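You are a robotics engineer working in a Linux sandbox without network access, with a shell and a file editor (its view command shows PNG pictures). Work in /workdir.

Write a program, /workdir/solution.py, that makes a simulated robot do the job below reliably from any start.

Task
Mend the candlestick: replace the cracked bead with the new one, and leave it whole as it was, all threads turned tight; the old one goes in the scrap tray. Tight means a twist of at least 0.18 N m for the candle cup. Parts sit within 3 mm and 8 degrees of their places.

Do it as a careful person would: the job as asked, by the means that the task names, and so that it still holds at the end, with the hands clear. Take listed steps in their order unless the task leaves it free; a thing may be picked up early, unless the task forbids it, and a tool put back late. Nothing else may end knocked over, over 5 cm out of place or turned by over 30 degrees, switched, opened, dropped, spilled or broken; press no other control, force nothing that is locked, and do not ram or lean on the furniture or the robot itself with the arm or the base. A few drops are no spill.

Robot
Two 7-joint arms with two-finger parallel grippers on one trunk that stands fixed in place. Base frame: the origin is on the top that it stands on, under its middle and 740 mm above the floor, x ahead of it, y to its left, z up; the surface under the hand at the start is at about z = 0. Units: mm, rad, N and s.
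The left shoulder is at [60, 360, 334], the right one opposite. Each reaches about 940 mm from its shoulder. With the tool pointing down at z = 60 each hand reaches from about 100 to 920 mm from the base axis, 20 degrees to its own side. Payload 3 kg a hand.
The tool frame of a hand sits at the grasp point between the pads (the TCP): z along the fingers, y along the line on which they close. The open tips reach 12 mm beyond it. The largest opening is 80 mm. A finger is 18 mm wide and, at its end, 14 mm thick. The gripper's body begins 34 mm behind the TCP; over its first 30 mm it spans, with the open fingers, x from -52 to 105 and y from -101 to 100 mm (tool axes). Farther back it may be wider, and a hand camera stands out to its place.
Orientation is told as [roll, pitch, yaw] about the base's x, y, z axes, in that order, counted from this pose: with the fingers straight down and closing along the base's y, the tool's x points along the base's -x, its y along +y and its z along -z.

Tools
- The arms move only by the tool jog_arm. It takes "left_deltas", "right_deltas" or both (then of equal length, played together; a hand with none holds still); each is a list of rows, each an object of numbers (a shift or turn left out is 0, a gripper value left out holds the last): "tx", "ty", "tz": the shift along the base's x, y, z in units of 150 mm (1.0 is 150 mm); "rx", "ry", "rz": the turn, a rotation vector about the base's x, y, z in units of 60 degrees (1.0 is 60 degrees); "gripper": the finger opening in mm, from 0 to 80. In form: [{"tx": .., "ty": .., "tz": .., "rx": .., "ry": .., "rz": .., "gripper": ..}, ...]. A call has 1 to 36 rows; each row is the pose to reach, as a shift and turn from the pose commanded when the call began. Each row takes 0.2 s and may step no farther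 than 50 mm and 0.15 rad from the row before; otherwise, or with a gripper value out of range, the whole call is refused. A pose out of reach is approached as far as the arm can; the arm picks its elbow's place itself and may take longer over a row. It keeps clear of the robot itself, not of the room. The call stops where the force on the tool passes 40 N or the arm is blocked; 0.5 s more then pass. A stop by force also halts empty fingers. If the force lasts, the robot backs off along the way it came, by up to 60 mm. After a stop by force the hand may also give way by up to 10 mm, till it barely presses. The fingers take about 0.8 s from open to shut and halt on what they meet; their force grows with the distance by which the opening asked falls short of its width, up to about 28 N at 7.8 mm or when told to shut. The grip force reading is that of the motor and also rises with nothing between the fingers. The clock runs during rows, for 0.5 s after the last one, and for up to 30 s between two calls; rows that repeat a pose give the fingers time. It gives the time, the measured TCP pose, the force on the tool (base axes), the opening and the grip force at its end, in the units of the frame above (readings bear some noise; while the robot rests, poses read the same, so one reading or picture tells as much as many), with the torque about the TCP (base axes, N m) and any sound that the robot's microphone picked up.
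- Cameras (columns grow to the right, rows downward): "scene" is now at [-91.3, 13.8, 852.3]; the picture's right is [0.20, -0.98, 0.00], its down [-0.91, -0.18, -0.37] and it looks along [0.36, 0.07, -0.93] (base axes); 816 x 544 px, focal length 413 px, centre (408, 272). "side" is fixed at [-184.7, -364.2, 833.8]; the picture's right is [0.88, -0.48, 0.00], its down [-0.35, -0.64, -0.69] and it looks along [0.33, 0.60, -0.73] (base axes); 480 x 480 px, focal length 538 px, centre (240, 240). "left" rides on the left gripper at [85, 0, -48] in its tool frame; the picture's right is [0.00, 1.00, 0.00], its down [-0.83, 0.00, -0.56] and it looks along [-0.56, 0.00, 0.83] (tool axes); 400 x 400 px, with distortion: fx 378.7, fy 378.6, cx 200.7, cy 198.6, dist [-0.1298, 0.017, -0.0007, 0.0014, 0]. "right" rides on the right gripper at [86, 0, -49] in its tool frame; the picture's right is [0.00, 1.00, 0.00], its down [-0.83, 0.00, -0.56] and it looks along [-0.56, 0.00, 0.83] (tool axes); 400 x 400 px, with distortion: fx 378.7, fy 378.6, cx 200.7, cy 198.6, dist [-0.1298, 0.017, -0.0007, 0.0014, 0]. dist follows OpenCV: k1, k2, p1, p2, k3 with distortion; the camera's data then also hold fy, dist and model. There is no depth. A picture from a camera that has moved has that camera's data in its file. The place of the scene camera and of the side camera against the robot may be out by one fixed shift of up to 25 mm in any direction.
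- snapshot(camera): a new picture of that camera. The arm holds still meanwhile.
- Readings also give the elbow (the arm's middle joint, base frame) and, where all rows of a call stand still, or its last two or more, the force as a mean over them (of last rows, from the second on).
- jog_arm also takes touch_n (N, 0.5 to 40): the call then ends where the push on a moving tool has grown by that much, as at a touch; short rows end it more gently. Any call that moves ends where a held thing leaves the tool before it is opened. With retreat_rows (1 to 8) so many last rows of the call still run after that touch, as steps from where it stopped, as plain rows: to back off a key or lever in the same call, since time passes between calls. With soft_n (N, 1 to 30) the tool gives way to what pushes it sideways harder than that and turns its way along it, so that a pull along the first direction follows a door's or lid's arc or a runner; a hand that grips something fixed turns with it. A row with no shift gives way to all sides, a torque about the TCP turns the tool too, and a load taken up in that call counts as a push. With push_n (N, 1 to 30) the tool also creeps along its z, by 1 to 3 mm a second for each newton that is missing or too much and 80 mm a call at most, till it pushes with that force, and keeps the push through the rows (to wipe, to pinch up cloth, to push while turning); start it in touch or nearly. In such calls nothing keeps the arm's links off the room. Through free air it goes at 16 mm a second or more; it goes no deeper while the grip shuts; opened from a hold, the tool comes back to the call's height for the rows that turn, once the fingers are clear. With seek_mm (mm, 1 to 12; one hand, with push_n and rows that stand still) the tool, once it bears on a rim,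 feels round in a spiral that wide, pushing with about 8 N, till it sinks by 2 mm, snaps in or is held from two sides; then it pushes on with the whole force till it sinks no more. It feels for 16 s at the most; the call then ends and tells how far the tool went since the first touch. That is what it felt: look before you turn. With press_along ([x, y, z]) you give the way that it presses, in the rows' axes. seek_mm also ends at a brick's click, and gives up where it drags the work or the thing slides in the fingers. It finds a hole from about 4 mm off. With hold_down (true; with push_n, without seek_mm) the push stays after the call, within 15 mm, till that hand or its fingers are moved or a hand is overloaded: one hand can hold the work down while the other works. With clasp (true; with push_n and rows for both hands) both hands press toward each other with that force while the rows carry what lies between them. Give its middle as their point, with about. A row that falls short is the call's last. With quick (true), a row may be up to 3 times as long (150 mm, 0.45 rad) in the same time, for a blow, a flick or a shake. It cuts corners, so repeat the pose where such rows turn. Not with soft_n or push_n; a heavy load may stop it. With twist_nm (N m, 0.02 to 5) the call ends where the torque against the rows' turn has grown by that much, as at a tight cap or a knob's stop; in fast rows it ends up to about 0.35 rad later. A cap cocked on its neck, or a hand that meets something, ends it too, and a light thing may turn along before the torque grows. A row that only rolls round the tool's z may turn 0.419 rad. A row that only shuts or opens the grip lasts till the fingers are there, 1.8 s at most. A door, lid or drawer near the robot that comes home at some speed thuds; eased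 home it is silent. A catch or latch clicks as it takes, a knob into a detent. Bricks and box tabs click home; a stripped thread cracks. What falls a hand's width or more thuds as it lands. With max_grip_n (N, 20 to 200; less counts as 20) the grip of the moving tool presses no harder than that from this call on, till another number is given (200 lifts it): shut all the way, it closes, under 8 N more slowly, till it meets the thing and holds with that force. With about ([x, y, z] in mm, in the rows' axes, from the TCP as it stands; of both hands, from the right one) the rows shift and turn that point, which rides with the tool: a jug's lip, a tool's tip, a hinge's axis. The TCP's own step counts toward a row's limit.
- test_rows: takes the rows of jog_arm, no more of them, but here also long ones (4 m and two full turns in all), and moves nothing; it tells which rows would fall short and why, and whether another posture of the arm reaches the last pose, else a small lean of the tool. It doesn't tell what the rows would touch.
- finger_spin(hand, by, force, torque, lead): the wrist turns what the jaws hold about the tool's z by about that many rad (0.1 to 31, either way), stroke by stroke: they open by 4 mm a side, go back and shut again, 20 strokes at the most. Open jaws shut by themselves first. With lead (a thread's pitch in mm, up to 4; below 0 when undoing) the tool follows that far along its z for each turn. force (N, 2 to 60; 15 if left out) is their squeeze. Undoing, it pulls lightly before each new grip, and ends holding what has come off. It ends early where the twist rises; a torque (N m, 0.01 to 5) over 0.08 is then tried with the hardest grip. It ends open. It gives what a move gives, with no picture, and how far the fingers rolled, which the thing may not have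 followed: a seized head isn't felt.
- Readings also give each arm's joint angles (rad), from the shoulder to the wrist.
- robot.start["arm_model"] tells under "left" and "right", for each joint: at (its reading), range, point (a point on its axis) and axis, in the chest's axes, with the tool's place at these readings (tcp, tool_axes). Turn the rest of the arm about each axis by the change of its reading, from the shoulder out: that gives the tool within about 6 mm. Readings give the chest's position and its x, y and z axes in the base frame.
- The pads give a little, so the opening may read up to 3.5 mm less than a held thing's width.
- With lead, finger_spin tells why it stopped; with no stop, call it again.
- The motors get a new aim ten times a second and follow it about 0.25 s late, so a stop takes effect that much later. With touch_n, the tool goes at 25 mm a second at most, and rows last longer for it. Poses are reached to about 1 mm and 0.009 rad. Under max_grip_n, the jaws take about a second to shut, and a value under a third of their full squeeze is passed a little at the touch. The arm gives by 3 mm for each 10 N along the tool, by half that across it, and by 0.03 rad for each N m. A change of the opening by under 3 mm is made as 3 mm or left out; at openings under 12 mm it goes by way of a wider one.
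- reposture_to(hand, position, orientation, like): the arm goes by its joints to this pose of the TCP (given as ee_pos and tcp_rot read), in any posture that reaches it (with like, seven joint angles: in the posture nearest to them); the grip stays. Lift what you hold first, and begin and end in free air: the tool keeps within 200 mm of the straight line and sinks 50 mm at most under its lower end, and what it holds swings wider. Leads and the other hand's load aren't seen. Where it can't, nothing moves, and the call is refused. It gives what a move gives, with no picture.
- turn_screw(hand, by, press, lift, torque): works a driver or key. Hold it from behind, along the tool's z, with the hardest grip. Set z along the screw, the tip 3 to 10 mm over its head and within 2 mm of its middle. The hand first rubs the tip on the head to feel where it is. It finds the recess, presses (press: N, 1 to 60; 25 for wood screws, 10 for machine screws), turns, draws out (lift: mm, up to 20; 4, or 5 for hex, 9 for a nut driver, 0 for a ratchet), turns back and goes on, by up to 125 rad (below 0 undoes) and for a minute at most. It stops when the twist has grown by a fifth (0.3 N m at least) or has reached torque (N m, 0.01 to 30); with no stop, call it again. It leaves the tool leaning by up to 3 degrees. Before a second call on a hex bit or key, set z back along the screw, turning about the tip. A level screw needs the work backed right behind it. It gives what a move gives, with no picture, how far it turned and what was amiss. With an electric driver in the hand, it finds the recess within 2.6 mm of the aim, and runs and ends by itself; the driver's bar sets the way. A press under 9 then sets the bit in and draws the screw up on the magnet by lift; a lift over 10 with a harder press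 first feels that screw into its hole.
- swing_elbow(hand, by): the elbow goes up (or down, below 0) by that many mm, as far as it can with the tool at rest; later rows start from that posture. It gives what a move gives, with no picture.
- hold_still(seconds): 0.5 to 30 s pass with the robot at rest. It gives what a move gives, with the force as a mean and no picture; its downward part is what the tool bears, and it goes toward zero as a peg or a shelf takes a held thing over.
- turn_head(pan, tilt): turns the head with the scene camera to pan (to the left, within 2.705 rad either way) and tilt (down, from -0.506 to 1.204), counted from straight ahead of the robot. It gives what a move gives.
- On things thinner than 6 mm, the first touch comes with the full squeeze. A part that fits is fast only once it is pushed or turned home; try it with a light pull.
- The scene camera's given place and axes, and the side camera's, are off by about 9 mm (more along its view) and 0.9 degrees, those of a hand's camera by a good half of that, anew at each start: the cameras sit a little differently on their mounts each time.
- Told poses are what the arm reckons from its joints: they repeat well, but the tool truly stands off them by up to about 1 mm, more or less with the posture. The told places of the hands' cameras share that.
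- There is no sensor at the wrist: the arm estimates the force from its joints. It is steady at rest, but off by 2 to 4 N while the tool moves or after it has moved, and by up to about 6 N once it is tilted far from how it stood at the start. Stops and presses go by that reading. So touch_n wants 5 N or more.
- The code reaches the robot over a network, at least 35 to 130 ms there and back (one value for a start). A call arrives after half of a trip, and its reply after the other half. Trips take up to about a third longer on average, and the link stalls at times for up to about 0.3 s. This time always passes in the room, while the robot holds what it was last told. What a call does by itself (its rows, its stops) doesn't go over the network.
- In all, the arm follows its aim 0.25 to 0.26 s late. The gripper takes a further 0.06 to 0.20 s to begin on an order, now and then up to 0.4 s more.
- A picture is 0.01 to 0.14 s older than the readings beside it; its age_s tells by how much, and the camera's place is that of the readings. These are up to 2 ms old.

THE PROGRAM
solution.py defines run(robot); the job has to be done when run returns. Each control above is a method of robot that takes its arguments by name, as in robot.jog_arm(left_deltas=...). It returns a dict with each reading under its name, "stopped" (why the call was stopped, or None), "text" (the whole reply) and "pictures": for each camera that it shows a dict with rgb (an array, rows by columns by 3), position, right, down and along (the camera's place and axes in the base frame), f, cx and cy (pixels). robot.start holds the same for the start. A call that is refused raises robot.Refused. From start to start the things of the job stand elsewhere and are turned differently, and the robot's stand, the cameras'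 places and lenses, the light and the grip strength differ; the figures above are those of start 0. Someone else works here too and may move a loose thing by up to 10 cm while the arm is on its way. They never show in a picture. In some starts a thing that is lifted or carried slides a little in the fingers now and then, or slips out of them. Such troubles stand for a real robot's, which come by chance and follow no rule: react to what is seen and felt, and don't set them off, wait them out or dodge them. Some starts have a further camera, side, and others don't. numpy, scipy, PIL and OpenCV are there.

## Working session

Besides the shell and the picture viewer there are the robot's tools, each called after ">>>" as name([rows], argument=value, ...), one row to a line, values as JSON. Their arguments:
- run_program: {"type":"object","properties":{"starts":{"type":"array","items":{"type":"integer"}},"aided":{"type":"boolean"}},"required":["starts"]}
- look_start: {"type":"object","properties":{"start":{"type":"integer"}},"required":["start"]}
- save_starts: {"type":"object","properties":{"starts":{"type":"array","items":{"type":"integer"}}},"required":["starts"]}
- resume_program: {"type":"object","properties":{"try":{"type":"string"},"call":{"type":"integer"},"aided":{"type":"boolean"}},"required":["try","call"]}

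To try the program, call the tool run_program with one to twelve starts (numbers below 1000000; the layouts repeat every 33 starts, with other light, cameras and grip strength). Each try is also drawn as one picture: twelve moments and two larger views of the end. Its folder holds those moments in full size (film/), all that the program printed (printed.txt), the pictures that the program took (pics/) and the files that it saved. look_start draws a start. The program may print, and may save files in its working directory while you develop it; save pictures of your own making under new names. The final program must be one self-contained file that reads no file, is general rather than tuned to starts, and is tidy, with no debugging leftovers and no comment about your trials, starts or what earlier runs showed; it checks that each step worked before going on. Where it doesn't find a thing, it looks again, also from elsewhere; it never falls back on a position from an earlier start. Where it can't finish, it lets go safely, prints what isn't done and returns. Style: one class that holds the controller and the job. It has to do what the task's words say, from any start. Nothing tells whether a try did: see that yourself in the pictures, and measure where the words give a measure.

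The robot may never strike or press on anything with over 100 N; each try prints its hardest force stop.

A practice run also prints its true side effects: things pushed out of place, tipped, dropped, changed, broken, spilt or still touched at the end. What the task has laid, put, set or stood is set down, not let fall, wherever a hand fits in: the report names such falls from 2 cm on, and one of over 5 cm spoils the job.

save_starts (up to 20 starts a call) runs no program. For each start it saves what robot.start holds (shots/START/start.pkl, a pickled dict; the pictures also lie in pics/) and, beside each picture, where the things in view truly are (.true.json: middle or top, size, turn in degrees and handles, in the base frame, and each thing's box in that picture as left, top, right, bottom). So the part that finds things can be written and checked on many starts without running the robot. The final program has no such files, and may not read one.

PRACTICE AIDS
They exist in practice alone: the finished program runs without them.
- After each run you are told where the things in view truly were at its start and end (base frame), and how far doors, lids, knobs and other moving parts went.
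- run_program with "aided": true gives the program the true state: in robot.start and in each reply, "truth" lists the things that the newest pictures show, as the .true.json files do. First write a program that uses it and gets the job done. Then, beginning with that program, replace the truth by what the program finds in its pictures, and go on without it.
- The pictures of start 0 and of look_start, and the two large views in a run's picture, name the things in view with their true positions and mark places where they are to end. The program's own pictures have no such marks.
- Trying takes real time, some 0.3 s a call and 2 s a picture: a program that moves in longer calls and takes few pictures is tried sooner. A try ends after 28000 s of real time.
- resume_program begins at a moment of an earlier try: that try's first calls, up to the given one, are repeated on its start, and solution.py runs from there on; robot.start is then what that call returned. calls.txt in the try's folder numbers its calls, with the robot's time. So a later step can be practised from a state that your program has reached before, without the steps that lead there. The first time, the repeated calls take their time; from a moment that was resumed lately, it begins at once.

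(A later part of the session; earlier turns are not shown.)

```bash
cd /workdir; sed -n 1250,1545p solution.py
```

```text
        row = self.enter(ways)
        return spots[row // len(yaws)], turns[row]

    def set_down(self, spot, turn):
        """Lower the held part till it rests at spot, let go of it and see how it lies."""
        name = self.held[0]
        place = self.landing(spot, turn)
        if not self.slide(place - 9 * turn[:, 2] + 2 * UP, turn, 12, touch_n=14):
            self.slide(np.array([*place[:2], place[2] + 3]), turn, 5, touch_n=10)
            self.slide(place - 0.7 * UP, turn, 1.5, touch_n=6)
        self.check(self.holding(), f"{NAMES[name]} has left the fingers")
        if self.pose()[0][2] > place[2] + 12:
            self.slide(place - BACK_OFF * turn[:, 2], turn)
            self.doubt(name)
            raise RuntimeError(f"something is in the way of {NAMES[name]}")
        self.let_go()
        self.loose[name] = self.resting(name, spot, UP), UP
        if name == "cup":
            self.shed(place, turn)
        self.sight_loose(self.view(), name)

    def shed(self, place, turn):
        """Feel whether the cup hangs on a finger by its rim, and if so twist it off against the table."""
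        for angle in (0.8, -0.8) * 2:
            self.grip(0)
            caught = self.holding()
            self.grip(self.width + 26)
            if not caught:
                return
            self.slide(place, turn, 12, touch_n=8)
            self.roll(angle, 0.1, 2, push_n=8)
            self.slide(place - BACK_OFF * turn[:, 2], turn, 15)

    def bare(self, view, spots, radius):
        """Whether a picture shows nothing but the table's top and known things around each spot."""
        patch = np.concatenate([self.ring(radius * share, 0) for share in (0.3, 0.65, 1)])
        known = np.maximum(self.likeness(view, "table"), self.outlines(view, [], self.bodies())[1])
        return (self.sample(known, self.project(view, spots[:, None] + patch)) > 0.15).mean(1) > 0.93

    def on_table(self, spots):
        """Whether spots lie between the arms and no farther out than what stands on the table, so within its edges."""
        farthest = max(thing[0] for thing in (self.stick, self.tray, self.leaflet) if thing is not None)
        return (spots[:, 0] >= 0) & (spots[:, 0] < max(farthest + 50, 130)) & (abs(spots[:, 1]) <= 330)

    def park(self):
        """Stand the held part on a free spot of the table."""
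        spots = self.grid(MIDDLE + [40, 0, 0], 330, 30)[:, 0]
        spots = spots[self.on_table(spots)]
        balls = np.c_[spots + 20 * UP, np.zeros(len(spots))]
        room = self.gaps(balls, self.obstacles())
        free = (room > 45) & np.array([not self.in_tray(spot) for spot in spots])
        if "new" in self.loose:
            room = np.minimum(room, np.linalg.norm(spots - self.loose["new"][0], axis=1) - 50)
        costs = np.linalg.norm(spots - self.stick, axis=1) / 70 + 150 / room.clip(10, 90)
        costs += 400 / self.gaps(balls, (FIXED, TRUNK)).clip(30, 130) + 40 * ~self.bare(self.overview, spots, 50)
        for centre in self.shunned:
            costs += 12 * np.exp(-((spots - centre)[:, :2] ** 2).sum(1) / 50 ** 2)
        best = []
        for i in np.argsort(costs):
            if free[i] and len(best) < 24 and (np.linalg.norm(spots[best] - spots[i], axis=1) > 40).all():
                best.append(i)
        self.check(best, "no spot of the table is free")
        spot, turn = self.carry(spots[best], costs[best])
        view = self.view()
        self.shunned.append(spot)
        if self.bare(view, spot[None], 26)[0]:
            self.sight_held(view)
            self.set_down(spot, turn)
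            self.shunned.pop()
        else:
            for name in ["tray", *self.loose]:
                self.notice(view, name, spot, 100)

    def scrap(self):
        """Lay the cracked bead in the tray."""
        planned = np.array([*self.tray[:2], 0])
        shifts = np.array([[0.0, 0, 0], [22, 0, 0], [-22, 0, 0]]) @ self.spin(2, self.tray[2]).T
        spot, turn = self.carry(planned + shifts, np.array([0, 1.5, 1.5]))
        view = self.view()
        if not self.notice(view, "tray", planned, 130):
            self.miss("tray", planned)
        if np.linalg.norm(self.tray[:2] - planned[:2]) > 5:
            return
        self.sight_held(view)
        self.set_down(spot + [*self.tray[:2], 0] - planned, turn)

    def fit_for_rod(self):
        """Whether the held part sits so that it can go on the rod; fingers that have closed further tell of a slide."""
        name, centre, axis = self.held
        firm = self.snug() and self.reading("opening") > self.gauged - 0.35
        if name == "cup" and abs(centre[2] - PARTS[name]["hold"][2]) > 2.5 + self.misses:
            return False
        return firm and axis @ (UP @ self.aim(0, PARTS[name]["lean"])) > math.cos(PARTS[name]["askew"])

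    def over_rod(self, turn, gap):
        """Where the TCP stands when the held part's lower opening is gap over the rod's tip."""
        name, centre, axis = self.held
        return self.stick + (ROD_TOP + gap) * UP - turn @ (centre - axis * PARTS[name]["height"] / 2)

    def thread(self):
        """Bring the held part over the rod and lower it to its seat."""
        name, part, planned = self.held[0], PARTS[self.held[0]], self.stick
        depth = ROD_TOP + part["height"] / 2 - part["seat"] - THREAD * (name == "cup")
        turns = self.uprights(YAWS)
        hover = self.over_rod(turns, 10)
        aside = hover - 32 * turns[:, :, 0] * [1, 1, 0] / np.linalg.norm(turns[:, :2, 0], axis=1)[:, None]
        descent = self.paths(self.over_rod(turns, -depth), turns, depth + 10)[:, ::-1]
        paths = np.concatenate([aside[:, None], descent], 1)
        self.enter(self.ways(paths, turns[:, None], self.stack[-1], self.width + 14))
        view = self.view()
        made_out = self.sight_held(view)
        self.sight_stick(view)
        if not (made_out and self.fit_for_rod()) or self.misses % 5 == 4:
            self.misses += 1
            return self.park()
        if np.linalg.norm(self.stick - planned) > 6:
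            return None
        turn = self.pose()[1]
        turn = self.frame(turn @ self.held[2]).T @ turn
        across = turn[:, 1] if self.misses % 10 > 4 else np.cross(turn[:, 1], UP)
        tip = self.over_rod(turn, 0) + (0, 0, 0.9, -0.9, 0)[self.misses % 5] * across
        self.check(not self.slide(tip + 10 * UP, turn) and self.reach(tip + 3 * UP, turn), "can't get over the rod")
        self.slide(tip - min(depth + 1.5, 9) * UP, turn, 1.5, touch_n=12)
        for _ in range(3):
            if min(depth / 2, 5) < tip[2] - self.pose()[0][2] < depth - 1.5:
                self.slide(tip - depth * UP, turn, 5, touch_n=10)
        if tip[2] - self.pose()[0][2] < max(depth - 12, 4) and not (name == "cup" and self.lifts_stick()):
            self.misses += 1
            self.slide(tip + 10 * UP, turn, 6)
            raise RuntimeError(f"{NAMES[name]} didn't go down the rod")
        self.check(self.snug(), f"{NAMES[name]} has slipped in the fingers")
        self.misses = 0
        self.let_go()
        if not self.joins_stack(self.view(), name):
            self.miss(name, self.stick)
        return None

    # ------------------------------------------------------------------ the cup's thread

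    def strokes(self, angle):
        """The ways to turn the cup by angle, or by as much of it as the arm can, and that much."""
        place = self.stick + (PARTS["cup"]["seat"] + PARTS["cup"]["hold"][2]) * UP
        for span in angle * np.array([1, 2 / 3, 1 / 3]):
            angles = np.r_[0, 0, np.linspace(0, span, math.ceil(abs(span) / 0.4) + 1)]
            heights = np.r_[BACK_OFF, BACK_OFF / 2, angles[2:] * 0]
            paths = np.tile(place + heights[:, None] * UP, (len(YAWS), 1, 1))
            ways = self.ways(paths, self.aim(YAWS[:, None] + angles, 0.0), "cup", 50, 3 * abs(angle - span))
            if ways:
                break
        return ways, span

    def stroke(self, angle, step):
        """Take the cup and turn it by angle, or as far as the arm can, pressing the foot to the table.

        Gives the cup's height before the stroke, or None where the candlestick had been moved.
        """
        planned, (ways, span) = self.stick, self.strokes(angle)
        turn = self.aim(YAWS[self.enter(ways)], 0.0)
        centre = self.sight_stick(self.view())
        if np.linalg.norm(self.stick - planned) > 6:
            return None
        self.seize("cup", centre, UP, turn)
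        self.held = None
        if self.roll(span, step, 4, push_n=float(np.clip(0.42 * self.reading("grip_force"), 10, 14))):
            self.let_go()
            raise RuntimeError("the stroke on the cup was stopped")
        self.wound -= span
        return centre[2]

    def unscrew(self):
        """Turn the cup back by a stroke, and lift it off once its thread should have run out."""
        height = self.stroke(np.pi, 0.3) if self.seat else self.stroke(0.9, 0.08)
        if height is None:
            return
        self.seat = self.seat or height
        if self.wound > -1:
            self.let_go()
            return
        self.held = "cup", np.array(PARTS["cup"]["hold"], float), UP @ self.pose()[1]
        if self.lifts_stick():
            self.let_go()
            self.wound = np.pi
            raise RuntimeError("the cup is still on its thread")
        self.stack.pop()
        self.wound = 0.0
        self.slide(self.pose()[0] + 18 * UP, step=8)

    def lifts_stick(self):
        """Lift the cup a little and see whether the candlestick comes along; if so, set it down again."""
        start, turn = self.pose()
        self.reach(start + 12 * UP, turn, 3)
        view, standing = self.view(), self.stick
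        merits = []
        for self.stick in (standing + 10 * UP, standing):
            merits.append(self.fit_stick([view], self.stack[:4], (7, 4, 2.5))[1][:-1].sum())
        if merits[0] > merits[1]:
            self.slide(start, turn, 2, touch_n=10)
        return merits[0] > merits[1]

    def tighten(self):
        """Screw the cup on by a stroke, short and slow near its seat, and measure the twist."""
        left = THREAD * 2 * np.pi - self.wound
        short = 0.22 if self.twists and left < -0.5 else 0.45
        height = self.stroke(-min(left, np.pi), 0.3) if left > 0.5 else self.stroke(-short, 0.06)
        if height is None:
            return
        loaded = self.reading("moment")[2]
        self.grip(self.width + 14)
        twist = loaded - self.reading("moment")[2]
        self.let_go()
        if left <= 0.5 and height > self.seat + 1.5 and twist < TIGHT:
            self.wound -= np.pi
        elif left <= 0.5 and twist > TIGHT:
            self.twists.append(twist)
        if len(self.twists) > 1 and sum(self.twists) > 2.75 * TIGHT:
            self.twists.pop(0)
            self.check(self.sight_stick(self.view())[2] < self.seat + 1.5, "the cup isn't down on its seat")
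            self.tight = True

    # ------------------------------------------------------------------ the job

    def next_step(self):
        """Do what the state of the work calls for."""
        if self.held and not self.holding():
            self.lost.insert(0, self.held[0])
            self.let_go()
        if "cracked" in self.loose:
            self.scrapped = self.in_tray(self.loose["cracked"][0], 15)
        due = MENDED[len(self.stack)] if self.scrapped and len(self.stack) < len(MENDED) else None
        if self.overview is None:
            self.survey()
        elif self.swap and self.held:
            self.park()
        elif self.swap:
            self.take_over(HANDS[1 - HANDS.index(self.hand)])
        elif "stick" in self.lost:
            self.search("stick")
        elif self.hand not in self.calibrated:
            self.calibrate()
        elif self.lost:
            self.search(self.lost[0])
        elif self.held and self.held[0] == "cracked":
            self.scrap()
        elif self.held and self.held[0] == due and self.fit_for_rod():
            self.thread()
        elif self.held:
            self.park()
        elif "cracked" in self.stack and self.stack[-1] == "cup":
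            self.unscrew()
        elif "cracked" in self.stack:
            self.take_bead(self.stack[-1])
        elif not self.scrapped:
            self.pick("cracked")
        elif due:
            self.pick(due)
        else:
            self.tighten()

    def attempt(self, step):
        """Run a step, and learn from its trouble if it has any."""
        self.entered = []
        try:
            step()
        except (RuntimeError, LookupError, ValueError, cv2.error, self.robot.Refused) as trouble:
            print(f"Trouble: {trouble}.")
            self.troubles += 1
            for joints in self.entered:
                self.shun(joints)
            self.swap = self.swap or isinstance(trouble, LookupError) or self.troubles % 8 == 0

    def lay_aside(self):
        """Lower the held part straight down till it touches something, and let go of it."""
        place, turn = self.pose()
        self.slide(self.landing(place * [1, 1, 0], turn) * UP + place * [1, 1, 0], turn, touch_n=8)
        self.let_go()

    def run(self):
        """Work till the cup is tight or nothing helps, then empty the hand, draw back and tell how things stand."""
        for _ in range(MOST_STEPS):
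            if not self.tight and self.troubles < MOST_TROUBLES:
                self.attempt(self.next_step)
        for step in (self.park, self.park, self.lay_aside):
            if self.held and self.holding():
                self.attempt(step)
        self.held = None
        self.attempt(self.stand_by)
        undone = [f"{NAMES[name]} isn't on the rod" for name in MENDED if name not in self.stack]
        undone += ["the cracked bead isn't in the tray"] * (not self.scrapped)
        undone += ["the cup isn't tight"] * (not self.tight)
        print(f"Not done: {'; '.join(undone)}." if undone else "The candlestick is mended.")


def run(robot):
    Mender(robot).run()
```

>>> run_program(starts=[244,245,246,247,248,249,250,251,252,253,254,255])

```text
start 244: the program ran to its end; ended at 617 s after 388 calls; force stops 0; side effects: none; picture: runs/073_start244/film.png
truly, at the start (base frame, mm): candlestick foot middle [130.0, 146.0, 81.0], turned -75.0 degrees; large bead middle [130.0, 146.0, 51.0], turned -75.0 degrees; bead middle [181.0, 3.0, 18.0], turned 179.0 degrees; flat bead middle [130.0, 146.0, 117.0], turned -75.0 degrees; small bead middle [130.0, 146.0, 140.0], turned -75.0 degrees; candle cup middle [130.0, 146.0, 173.0], turned -75.0 degrees; cracked bead middle [130.0, 146.0, 90.0], turned -75.0 degrees; scrap tray top [67.0, -167.0, 4.0], turned -99.0 degrees; candlestick leaflet middle [432.0, -40.0, 133.0], turned -70.0 degrees
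truly, at the end (base frame, mm): candlestick foot middle [132.0, 152.0, 81.0], turned -90.0 degrees; large bead middle [132.0, 152.0, 51.0], turned -90.0 degrees; bead middle [132.0, 153.0, 90.0], turned -167.0 degrees; flat bead middle [132.0, 153.0, 117.0], turned 176.0 degrees; small bead middle [132.0, 153.0, 140.0], turned -105.0 degrees; candle cup middle [132.0, 152.0, 173.0], turned 101.0 degrees; cracked bead middle [65.0, -167.0, 22.0], turned -29.0 degrees; scrap tray top [67.0, -167.0, 4.0], turned -99.0 degrees
Trouble: the arm was stopped on its way: stopped (right hand): the held thing left the tool; the commanded pose is now the measured one.
Trouble: the small bead didn't go down the rod.
The candlestick is mended.

start 245: the program ran to its end; ended at 525 s after 328 calls; force stops 0; side effects: none; picture: runs/073_start245/film.png
truly, at the start (base frame, mm): candlestick foot middle [238.0, -16.0, 81.0], turned -75.0 degrees; large bead middle [238.0, -16.0, 51.0], turned -75.0 degrees; bead middle [111.0, 109.0, 18.0], turned -142.0 degrees; flat bead middle [238.0, -16.0, 117.0], turned -75.0 degrees; small bead middle [238.0, -16.0, 140.0], turned -75.0 degrees; candle cup middle [238.0, -16.0, 173.0], turned -75.0 degrees; cracked bead middle [238.0, -16.0, 90.0], turned -75.0 degrees; scrap tray top [74.0, -141.0, 4.0], turned 104.0 degrees; candlestick leaflet middle [474.0, -90.0, 133.0], turned -83.0 degrees
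truly, at the end (base frame, mm): candlestick foot middle [241.0, -19.0, 81.0], turned -82.0 degrees; large bead middle [241.0, -19.0, 51.0], turned -82.0 degrees; bead middle [241.0, -19.0, 90.0], turned 89.0 degrees; flat bead middle [241.0, -19.0, 117.0], turned -111.0 degrees; small bead middle [241.0, -19.0, 140.0], turned -66.0 degrees; candle cup middle [241.0, -19.0, 173.0], turned 38.0 degrees; cracked bead middle [74.0, -141.0, 22.0], turned 32.0 degrees; scrap tray top [74.0, -141.0, 4.0], turned 104.0 degrees
The candlestick is mended.

start 246: the program ran to its end; ended at 542 s after 347 calls; force stops 0; side effects: none; picture: runs/073_start246/film.png
truly, at the start (base frame, mm): candlestick foot middle [240.0, -79.0, 81.0], turned 134.0 degrees; large bead middle [240.0, -79.0, 51.0], turned 134.0 degrees; bead middle [109.0, 39.0, 18.0], turned -77.0 degrees; flat bead middle [240.0, -79.0, 117.0], turned 134.0 degrees; small bead middle [240.0, -79.0, 140.0], turned 134.0 degrees; candle cup middle [240.0, -79.0, 173.0], turned 134.0 degrees; cracked bead middle [240.0, -79.0, 90.0], turned 134.0 degrees; scrap tray top [85.0, 163.0, 4.0], turned 119.0 degrees
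truly, at the end (base frame, mm): candlestick foot middle [244.0, -88.0, 81.0], turned 122.0 degrees; large bead middle [244.0, -88.0, 51.0], turned 122.0 degrees; bead middle [243.0, -89.0, 90.0], turned -68.0 degrees; flat bead middle [243.0, -89.0, 117.0], turned -165.0 degrees; small bead middle [243.0, -89.0, 140.0], turned 53.0 degrees; candle cup middle [244.0, -88.0, 173.0], turned -45.0 degrees; cracked bead middle [83.0, 159.0, 22.0], turned 122.0 degrees; scrap tray top [85.0, 163.0, 4.0], turned 119.0 degrees
The candlestick is mended.

start 247: the program ran to its end; ended at 1049 s after 683 calls; force stops 0; side effects: none; picture: runs/073_start247/film.png
truly, at the start (base frame, mm): candlestick foot middle [50.0, 183.0, 81.0], turned -75.0 degrees; large bead middle [50.0, 183.0, 51.0], turned -75.0 degrees; bead middle [222.0, 125.0, 18.0], turned -70.0 degrees; flat bead middle [50.0, 183.0, 117.0], turned -75.0 degrees; small bead middle [50.0, 183.0, 140.0], turned -75.0 degrees; candle cup middle [50.0, 183.0, 173.0], turned -75.0 degrees; cracked bead middle [50.0, 183.0, 90.0], turned -75.0 degrees; scrap tray top [145.0, -6.0, 4.0], turned -19.0 degrees; candlestick leaflet middle [413.0, 91.0, 133.0], turned -100.0 degrees
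truly, at the end (base frame, mm): candlestick foot middle [46.0, 189.0, 81.0], turned -83.0 degrees; large bead middle [46.0, 189.0, 51.0], turned -83.0 degrees; bead middle [46.0, 190.0, 90.0], turned 70.0 degrees; flat bead middle [46.0, 190.0, 117.0], turned -20.0 degrees; small bead middle [46.0, 190.0, 140.0], turned -92.0 degrees; candle cup middle [46.0, 189.0, 173.0], turned 52.0 degrees; cracked bead middle [145.0, -9.0, 22.0], turned 33.0 degrees; scrap tray top [145.0, -6.0, 4.0], turned -19.0 degrees
Trouble: the right arm has no clear way there.
Trouble: the left arm has too few views of the candlestick.
Trouble: the right arm has no clear way there.
Trouble: the left arm has too few views of the candlestick.
Trouble: the candle cup isn't where it was.
Trouble: can't find the candle cup.
The candlestick is mended.

start 248: the program ran to its end; ended at 537 s after 339 calls; force stops 0; side effects: none; picture: runs/073_start248/film.png
truly, at the start (base frame, mm): candlestick foot middle [100.0, 157.0, 81.0], turned -99.0 degrees; large bead middle [100.0, 157.0, 51.0], turned -99.0 degrees; bead middle [129.0, -31.0, 18.0], turned 69.0 degrees; flat bead middle [100.0, 157.0, 117.0], turned -99.0 degrees; small bead middle [100.0, 157.0, 140.0], turned -99.0 degrees; candle cup middle [100.0, 157.0, 173.0], turned -99.0 degrees; cracked bead middle [100.0, 157.0, 90.0], turned -99.0 degrees; scrap tray top [137.0, -166.0, 4.0], turned -128.0 degrees; candlestick leaflet middle [436.0, 148.0, 133.0], turned -84.0 degrees
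truly, at the end (base frame, mm): candlestick foot middle [101.0, 166.0, 81.0], turned -114.0 degrees; large bead middle [101.0, 166.0, 51.0], turned -113.0 degrees; bead middle [100.0, 166.0, 90.0], turned 7.0 degrees; flat bead middle [100.0, 166.0, 117.0], turned -113.0 degrees; small bead middle [100.0, 166.0, 140.0], turned -130.0 degrees; candle cup middle [101.0, 166.0, 173.0], turned 0.0 degrees; cracked bead middle [135.0, -164.0, 22.0], turned -94.0 degrees; scrap tray top [137.0, -166.0, 4.0], turned -128.0 degrees
The candlestick is mended.

start 249: the program ran to its end; ended at 893 s after 623 calls; force stops 0; side effects: none; picture: runs/073_start249/film.png
truly, at the start (base frame, mm): candlestick foot middle [91.0, 205.0, 81.0], turned -102.0 degrees; large bead middle [91.0, 205.0, 51.0], turned -102.0 degrees; bead middle [175.0, 48.0, 18.0], turned -65.0 degrees; flat bead middle [91.0, 205.0, 117.0], turned -102.0 degrees; small bead middle [91.0, 205.0, 140.0], turned -102.0 degrees; candle cup middle [91.0, 205.0, 173.0], turned -102.0 degrees; cracked bead middle [91.0, 205.0, 90.0], turned -102.0 degrees; scrap tray top [155.0, -139.0, 4.0], turned -163.0 degrees; candlestick leaflet middle [413.0, 108.0, 133.0], turned -100.0 degrees
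truly, at the end (base frame, mm): candlestick foot middle [92.0, 214.0, 81.0], turned -120.0 degrees; large bead middle [92.0, 214.0, 51.0], turned -120.0 degrees; bead middle [91.0, 214.0, 90.0], turned 140.0 degrees; flat bead middle [91.0, 214.0, 117.0], turned -120.0 degrees; small bead middle [91.0, 214.0, 140.0], turned -118.0 degrees; candle cup middle [92.0, 214.0, 173.0], turned -92.0 degrees; cracked bead middle [155.0, -142.0, 22.0], turned 35.0 degrees; scrap tray top [155.0, -139.0, 4.0], turned -163.0 degrees
Trouble: the left arm has too few views of the candlestick.
The candlestick is mended.

start 250: the program ran to its end; ended at 532 s after 343 calls; force stops 0; side effects: none; picture: runs/073_start250/film.png
truly, at the start (base frame, mm): candlestick foot middle [138.0, 25.0, 81.0], turned 70.0 degrees; large bead middle [138.0, 25.0, 51.0], turned 70.0 degrees; bead middle [39.0, -87.0, 18.0], turned -162.0 degrees; flat bead middle [138.0, 25.0, 117.0], turned 70.0 degrees; small bead middle [138.0, 25.0, 140.0], turned 70.0 degrees; candle cup middle [138.0, 25.0, 173.0], turned 70.0 degrees; cracked bead middle [138.0, 25.0, 90.0], turned 70.0 degrees; scrap tray top [70.0, 202.0, 4.0], turned -169.0 degrees
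truly, at the end (base frame, mm): candlestick foot middle [138.0, 28.0, 81.0], turned 65.0 degrees; large bead middle [138.0, 28.0, 51.0], turned 65.0 degrees; bead middle [137.0, 28.0, 90.0], turned -168.0 degrees; flat bead middle [138.0, 28.0, 117.0], turned 81.0 degrees; small bead middle [137.0, 28.0, 140.0], turned 36.0 degrees; candle cup middle [138.0, 28.0, 173.0], turned 163.0 degrees; cracked bead middle [75.0, 200.0, 22.0], turned 26.0 degrees; scrap tray top [70.0, 202.0, 4.0], turned -169.0 degrees
The candlestick is mended.

start 251: the program ran to its end; ended at 614 s after 389 calls; force stops 0; side effects: none; picture: runs/073_start251/film.png
truly, at the start (base frame, mm): candlestick foot middle [122.0, 3.0, 81.0], turned -85.0 degrees; large bead middle [122.0, 3.0, 51.0], turned -85.0 degrees; bead middle [34.0, 154.0, 18.0], turned -144.0 degrees; flat bead middle [122.0, 3.0, 117.0], turned -85.0 degrees; small bead middle [122.0, 3.0, 140.0], turned -85.0 degrees; candle cup middle [122.0, 3.0, 173.0], turned -85.0 degrees; cracked bead middle [122.0, 3.0, 90.0], turned -85.0 degrees; scrap tray top [45.0, -161.0, 4.0], turned 102.0 degrees; candlestick leaflet middle [391.0, 97.0, 133.0], turned -103.0 degrees
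truly, at the end (base frame, mm): candlestick foot middle [125.0, 9.0, 81.0], turned -94.0 degrees; large bead middle [126.0, 9.0, 51.0], turned -94.0 degrees; bead middle [125.0, 9.0, 90.0], turned 45.0 degrees; flat bead middle [125.0, 9.0, 117.0], turned -85.0 degrees; small bead middle [125.0, 9.0, 140.0], turned -116.0 degrees; candle cup middle [125.0, 9.0, 173.0], turned 31.0 degrees; cracked bead middle [43.0, -161.0, 22.0], turned -100.0 degrees; scrap tray top [45.0, -161.0, 4.0], turned 102.0 degrees
Trouble: the new bead didn't go down the rod.
Trouble: the new bead didn't go down the rod.
The candlestick is mended.

start 252: the program ran to its end; ended at 609 s after 380 calls; force stops 0; side effects: none; picture: runs/073_start252/film.png
truly, at the start (base frame, mm): candlestick foot middle [127.0, 133.0, 81.0], turned -110.0 degrees; large bead middle [127.0, 133.0, 51.0], turned -110.0 degrees; bead middle [195.0, 21.0, 18.0], turned 37.0 degrees; flat bead middle [127.0, 133.0, 117.0], turned -110.0 degrees; small bead middle [127.0, 133.0, 140.0], turned -110.0 degrees; candle cup middle [127.0, 133.0, 173.0], turned -110.0 degrees; cracked bead middle [127.0, 133.0, 90.0], turned -110.0 degrees; scrap tray top [144.0, -157.0, 4.0], turned -61.0 degrees; candlestick leaflet middle [401.0, 0.0, 133.0], turned -92.0 degrees
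truly, at the end (base frame, mm): candlestick foot middle [129.0, 136.0, 81.0], turned -115.0 degrees; large bead middle [129.0, 136.0, 51.0], turned -115.0 degrees; bead middle [129.0, 136.0, 90.0], turned -16.0 degrees; flat bead middle [129.0, 136.0, 117.0], turned -100.0 degrees; small bead middle [129.0, 136.0, 140.0], turned -128.0 degrees; candle cup middle [129.0, 136.0, 173.0], turned 174.0 degrees; cracked bead middle [143.0, -159.0, 22.0], turned -98.0 degrees; scrap tray top [144.0, -157.0, 4.0], turned -61.0 degrees
Trouble: the candle cup isn't where it was.
Trouble: can't find the candle cup.
The candlestick is mended.

start 253: the program ran to its end; ended at 541 s after 335 calls; force stops 0; side effects: none; picture: runs/073_start253/film.png
truly, at the start (base frame, mm): candlestick foot middle [204.0, 142.0, 81.0], turned -123.0 degrees; large bead middle [204.0, 142.0, 51.0], turned -123.0 degrees; bead middle [231.0, -48.0, 18.0], turned 5.0 degrees; flat bead middle [204.0, 142.0, 117.0], turned -123.0 degrees; small bead middle [204.0, 142.0, 140.0], turned -123.0 degrees; candle cup middle [204.0, 142.0, 173.0], turned -123.0 degrees; cracked bead middle [204.0, 142.0, 90.0], turned -123.0 degrees; scrap tray top [225.0, -161.0, 4.0], turned -111.0 degrees; candlestick leaflet middle [482.0, 95.0, 133.0], turned -80.0 degrees
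truly, at the end (base frame, mm): candlestick foot middle [204.0, 144.0, 81.0], turned -126.0 degrees; large bead middle [204.0, 144.0, 51.0], turned -125.0 degrees; bead middle [204.0, 143.0, 90.0], turned -13.0 degrees; flat bead middle [204.0, 144.0, 117.0], turned -124.0 degrees; small bead middle [204.0, 143.0, 140.0], turned -139.0 degrees; candle cup middle [204.0, 144.0, 173.0], turned 147.0 degrees; cracked bead middle [224.0, -161.0, 22.0], turned -92.0 degrees; scrap tray top [225.0, -161.0, 4.0], turned -111.0 degrees
The candlestick is mended.

start 254: the program ran to its end; ended at 632 s after 386 calls; force stops 0; side effects: none; picture: runs/073_start254/film.png
truly, at the start (base frame, mm): candlestick foot middle [194.0, 147.0, 81.0], turned -162.0 degrees; large bead middle [194.0, 147.0, 51.0], turned -162.0 degrees; bead middle [166.0, -47.0, 18.0], turned 137.0 degrees; flat bead middle [194.0, 147.0, 117.0], turned -162.0 degrees; small bead middle [194.0, 147.0, 140.0], turned -162.0 degrees; candle cup middle [194.0, 147.0, 173.0], turned -162.0 degrees; cracked bead middle [194.0, 147.0, 90.0], turned -162.0 degrees; scrap tray top [101.0, -177.0, 4.0], turned -121.0 degrees; candlestick leaflet middle [426.0, 146.0, 133.0], turned -98.0 degrees
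truly, at the end (base frame, mm): candlestick foot middle [193.0, 149.0, 81.0], turned -169.0 degrees; large bead middle [193.0, 149.0, 51.0], turned -169.0 degrees; bead middle [193.0, 149.0, 90.0], turned 130.0 degrees; flat bead middle [193.0, 149.0, 117.0], turned 12.0 degrees; small bead middle [193.0, 149.0, 140.0], turned 166.0 degrees; candle cup middle [193.0, 149.0, 173.0], turned 156.0 degrees; cracked bead middle [102.0, -176.0, 22.0], turned 142.0 degrees; scrap tray top [101.0, -177.0, 4.0], turned -121.0 degrees
Trouble: the flat bead didn't go down the rod.
Trouble: the small bead didn't go down the rod.
The candlestick is mended.

start 255: the program ran to its end; ended at 579 s after 358 calls; force stops 0; side effects: none; picture: runs/073_start255/film.png
truly, at the start (base frame, mm): candlestick foot middle [109.0, 109.0, 81.0], turned -21.0 degrees; large bead middle [109.0, 109.0, 51.0], turned -21.0 degrees; bead middle [239.0, 66.0, 18.0], turned 79.0 degrees; flat bead middle [109.0, 109.0, 117.0], turned -21.0 degrees; small bead middle [109.0, 109.0, 140.0], turned -21.0 degrees; candle cup middle [109.0, 109.0, 173.0], turned -21.0 degrees; cracked bead middle [109.0, 109.0, 90.0], turned -21.0 degrees; scrap tray top [152.0, -147.0, 4.0], turned -82.0 degrees; candlestick leaflet middle [404.0, 1.0, 133.0], turned -88.0 degrees
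truly, at the end (base frame, mm): candlestick foot middle [106.0, 115.0, 81.0], turned -31.0 degrees; large bead middle [106.0, 115.0, 51.0], turned -31.0 degrees; bead middle [106.0, 115.0, 90.0], turned -38.0 degrees; flat bead middle [106.0, 115.0, 117.0], turned -46.0 degrees; small bead middle [106.0, 115.0, 140.0], turned -32.0 degrees; candle cup middle [106.0, 115.0, 173.0], turned 110.0 degrees; cracked bead middle [155.0, -144.0, 22.0], turned -19.0 degrees; scrap tray top [152.0, -147.0, 4.0], turned -82.0 degrees
The candlestick is mended.
```

```bash
cd /workdir; for s in 252 247; do echo == $s; ls runs/073_start$s/pics | wc -l; grep -n "snapshot" runs/073_start$s/calls.txt | cut -c1-110 | awk '{printf "%s | ", $0} END {print ""}' | cut -c1-5000; done; ls runs/073_start252/pics | head -200 | grep png | tr '\n' ' '
```

```text
== 252
130
6:6 7.8 s snapshot | 12:12 19.2 s snapshot | 14:14 22.8 s snapshot | 17:17 29.7 s snapshot | 19:19 32.0 s snapshot | 21:21 39.8 s snapshot | 30:30 54.2 s snapshot | 40:40 72.3 s snapshot | 50:50 91.2 s snapshot | 60:60 109.2 s snapshot | 70:70 126.9 s snapshot | 80:80 145.6 s snapshot | 90:90 163.6 s snapshot | 98:98 176.6 s snapshot | 103:103 187.9 s snapshot | 111:111 198.3 s snapshot | 115:115 209.2 s snapshot | 116:116 209.8 s snapshot | 121:121 220.6 s snapshot | 125:125 226.2 s snapshot | 127:127 228.4 s snapshot | 129:129 231.1 s snapshot | 132:132 236.3 s snapshot | 134:134 238.7 s snapshot | 136:136 241.2 s snapshot | 139:139 246.4 s snapshot | 144:144 253.9 s snapshot | 148:148 259.5 s snapshot | 149:149 260.1 s snapshot | 151:151 264.3 s snapshot | 160:160 277.2 s snapshot | 166:166 285.3 s snapshot | 169:169 290.0 s snapshot | 178:178 303.5 s snapshot | 184:184 312.1 s snapshot | 188:188 317.4 s snapshot | 196:196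 330.1 s snapshot | 202:202 338.1 s snapshot | 207:207 346.2 s snapshot | 212:212 354.1 s snapshot | 221:221 365.7 s snapshot | 228:228 377.2 s snapshot | 232:232 381.6 s snapshot | 240:240 393.3 s snapshot | 247:247 403.4 s snapshot | 251:251 408.8 s snapshot | 260:260 422.2 s snapshot | 267:267 431.5 s snapshot | 270:270 434.6 s snapshot | 273:273 437.1 s snapshot | 281:281 448.7 s snapshot | 287:287 456.4 s snapshot | 290:290 462.7 s snapshot | 301:301 482.3 s snapshot | 312:312 501.4 s snapshot | 323:323 520.3 s snapshot | 334:334 539.5 s snapshot | 345:345 558.2 s snapshot | 355:355 573.6 s snapshot | 365:365 587.4 s snapshot | 374:374 599.5 s snapshot | 
== 247
158
6:6 9.2 s snapshot | 12:12 20.5 s snapshot | 43:43 69.9 s snapshot | 45:45 72.2 s snapshot | 50:50 82.1 s snapshot | 54:54 97.7 s snapshot | 76:76 131.9 s snapshot | 127:127 225.6 s snapshot | 168:168 305.2 s snapshot | 182:182 331.5 s snapshot | 209:209 385.4 s snapshot | 218:218 400.9 s snapshot | 227:227 416.1 s snapshot | 236:236 432.4 s snapshot | 245:245 447.9 s snapshot | 254:254 463.3 s snapshot | 263:263 479.3 s snapshot | 272:272 495.3 s snapshot | 280:280 507.3 s snapshot | 286:286 517.6 s snapshot | 294:294 528.6 s snapshot | 296:296 531.7 s snapshot | 305:305 544.0 s snapshot | 311:311 552.7 s snapshot | 314:314 556.2 s snapshot | 323:323 570.3 s snapshot | 329:329 578.8 s snapshot | 332:332 583.3 s snapshot | 341:341 598.4 s snapshot | 344:344 600.6 s snapshot | 350:350 609.3 s snapshot | 353:353 617.9 s snapshot | 356:356 621.0 s snapshot | 365:365 636.0 s snapshot | 372:372 647.7 s snapshot | 376:376 653.6 s snapshot | 381:381 659.9 s snapshot | 386:386 666.0 s snapshot | 395:395 680.0 s snapshot | 402:402 690.0 s snapshot | 404:404 692.3 s snapshot | 412:412 704.0 s snapshot | 419:419 713.7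 s snapshot | 421:421 716.3 s snapshot | 425:425 726.7 s snapshot | 426:426 727.4 s snapshot | 433:433 738.2 s snapshot | 438:438 745.2 s snapshot | 440:440 747.7 s snapshot | 442:442 750.3 s snapshot | 445:445 755.7 s snapshot | 447:447 758.1 s snapshot | 449:449 760.8 s snapshot | 452:452 766.1 s snapshot | 458:458 775.2 s snapshot | 462:462 781.5 s snapshot | 463:463 782.1 s snapshot | 471:471 796.8 s snapshot | 477:477 808.4 s snapshot | 479:479 810.4 s snapshot | 488:488 824.6 s snapshot | 494:494 832.8 s snapshot | 497:497 835.5 s snapshot | 508:508 852.6 s snapshot | 520:520 870.9 s snapshot | 532:532 889.5 s snapshot | 544:544 907.1 s snapshot | 555:555 924.9 s snapshot | 568:568 943.7 s snapshot | 579:579 960.3 s snapshot | 591:591 978.9 s snapshot | 602:602 995.2 s snapshot | 612:612 1009.2 s snapshot | 623:623 1024.1 s snapshot | 632:632 1036.7 s snapshot | 
000_left.png 000_right.png 000_scene.png 000_side.png 007_scene.png 015_right.png 017_right.png 021_right.png 024_right.png 027_right.png 038_right.png 051_right.png 064_right.png 077_right.png 089_right.png 102_right.png 114_right.png 123_right.png 129_right.png 138_right.png 143_right.png 144_right.png 150_scene.png 154_right.png 156_right.png 158_right.png 162_right.png 164_right.png 166_right.png 170_right.png 175_right.png 180_right.png 181_right.png 183_right.png 193_right.png 199_right.png 203_right.png 212_right.png 219_right.png 223_right.png 232_right.png 238_right.png 244_right.png 249_right.png 259_right.png 266_right.png 271_right.png 279_right.png 287_right.png 291_right.png 301_right.png 308_right.png 311_right.png 314_right.png 323_right.png 329_right.png 332_right.png 344_right.png 356_right.png 367_right.png 379_right.png 391_right.png 401_right.png 412_right.png 421_right.png 
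```

View /workdir/runs/073_start252/film.png

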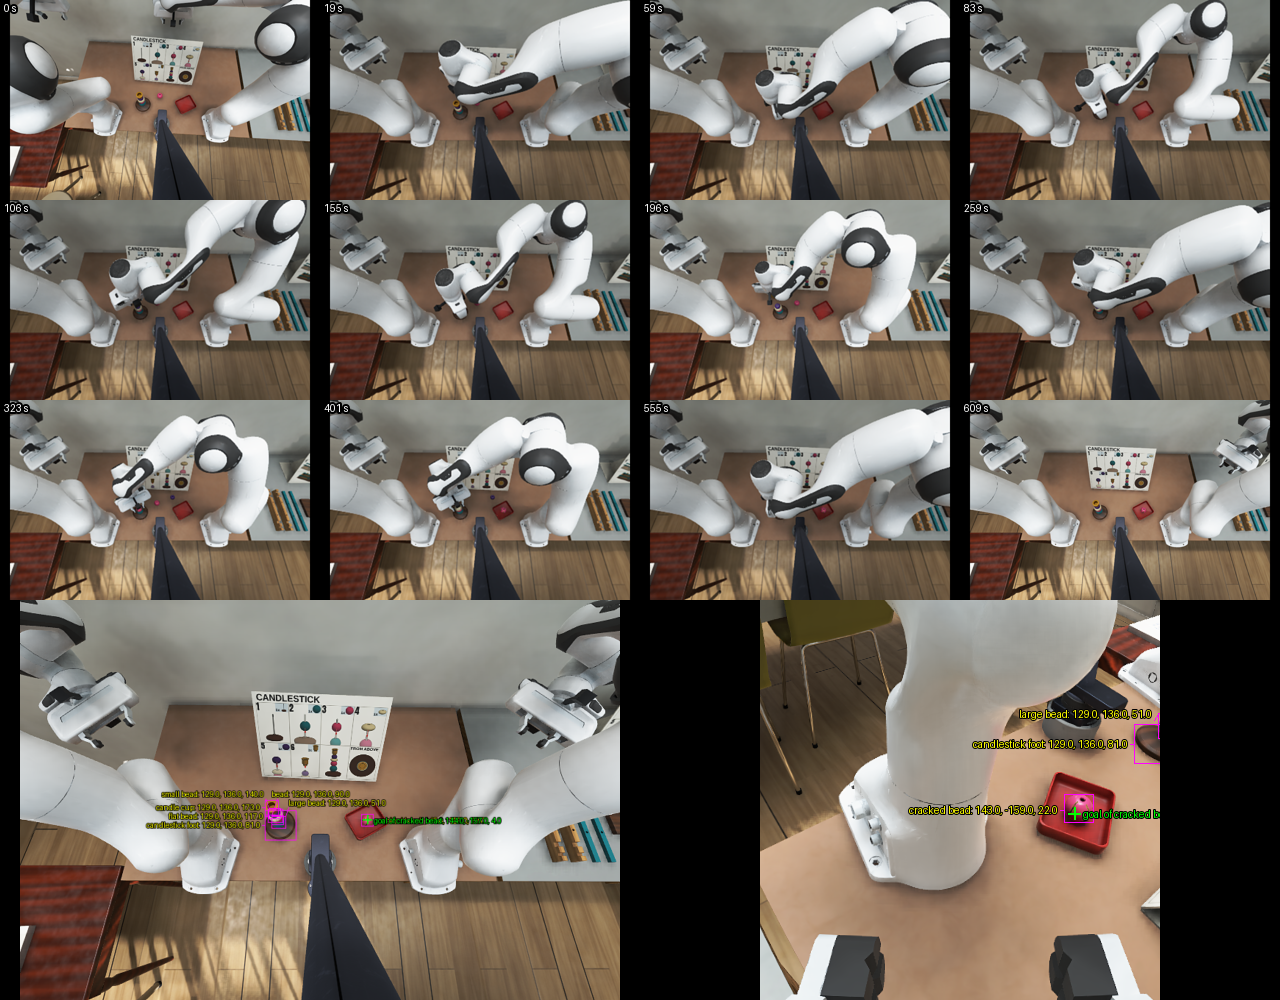

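```bash
cd /workdir; cat > /tmp/sheet.py <<'E'
import sys, glob, os
from PIL import Image, ImageDraw
d, lo, hi, out = sys.argv[1], int(sys.argv[2]), int(sys.argv[3]), sys.argv[4]
fs = [f for f in sorted(glob.glob(d + '/pics/*.png')) if lo <= int(os.path.basename(f)[:3]) <= hi]
n = 5
S = Image.new('RGB', (n * 320, 320 * ((len(fs) + n - 1) // n)))
for i, f in enumerate(fs):
    im = Image.open(f).convert('RGB'); im.thumbnail((320, 320))
    ImageDraw.Draw(im).text((3, 3), os.path.basename(f), fill=(255, 255, 0))
    S.paste(im, (320 * (i % n), 320 * (i // n)))
S.save(out)
E
python /tmp/sheet.py runs/073_start252 129 185 /tmp/s252.png; ls runs/073_start247/pics | grep png | tr '\n' ' '
```

```text
000_left.png 000_right.png 000_scene.png 000_side.png 007_scene.png 015_right.png 065_right.png 068_right.png 075_right.png 081_right.png 114_right.png 186_left.png 241_left.png 257_right.png 292_right.png 302_right.png 312_right.png 321_right.png 331_right.png 341_right.png 350_right.png 360_right.png 368_right.png 375_right.png 383_right.png 385_right.png 395_right.png 401_right.png 404_right.png 414_right.png 420_right.png 423_right.png 432_right.png 436_right.png 442_right.png 445_right.png 448_right.png 458_right.png 465_right.png 469_right.png 474_right.png 480_right.png 489_right.png 496_right.png 498_right.png 507_right.png 514_right.png 516_right.png 520_right.png 521_right.png 529_scene.png 534_right.png 536_right.png 538_right.png 541_right.png 543_right.png 545_right.png 548_right.png 554_right.png 559_right.png 560_right.png 569_scene.png 575_right.png 577_right.png 586_right.png 592_right.png 595_right.png 607_right.png 619_right.png 632_right.png 644_right.png 655_right.png 669_right.png 680_right.png 692_right.png 704_right.png 714_right.png 725_right.png 735_right.png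 
```

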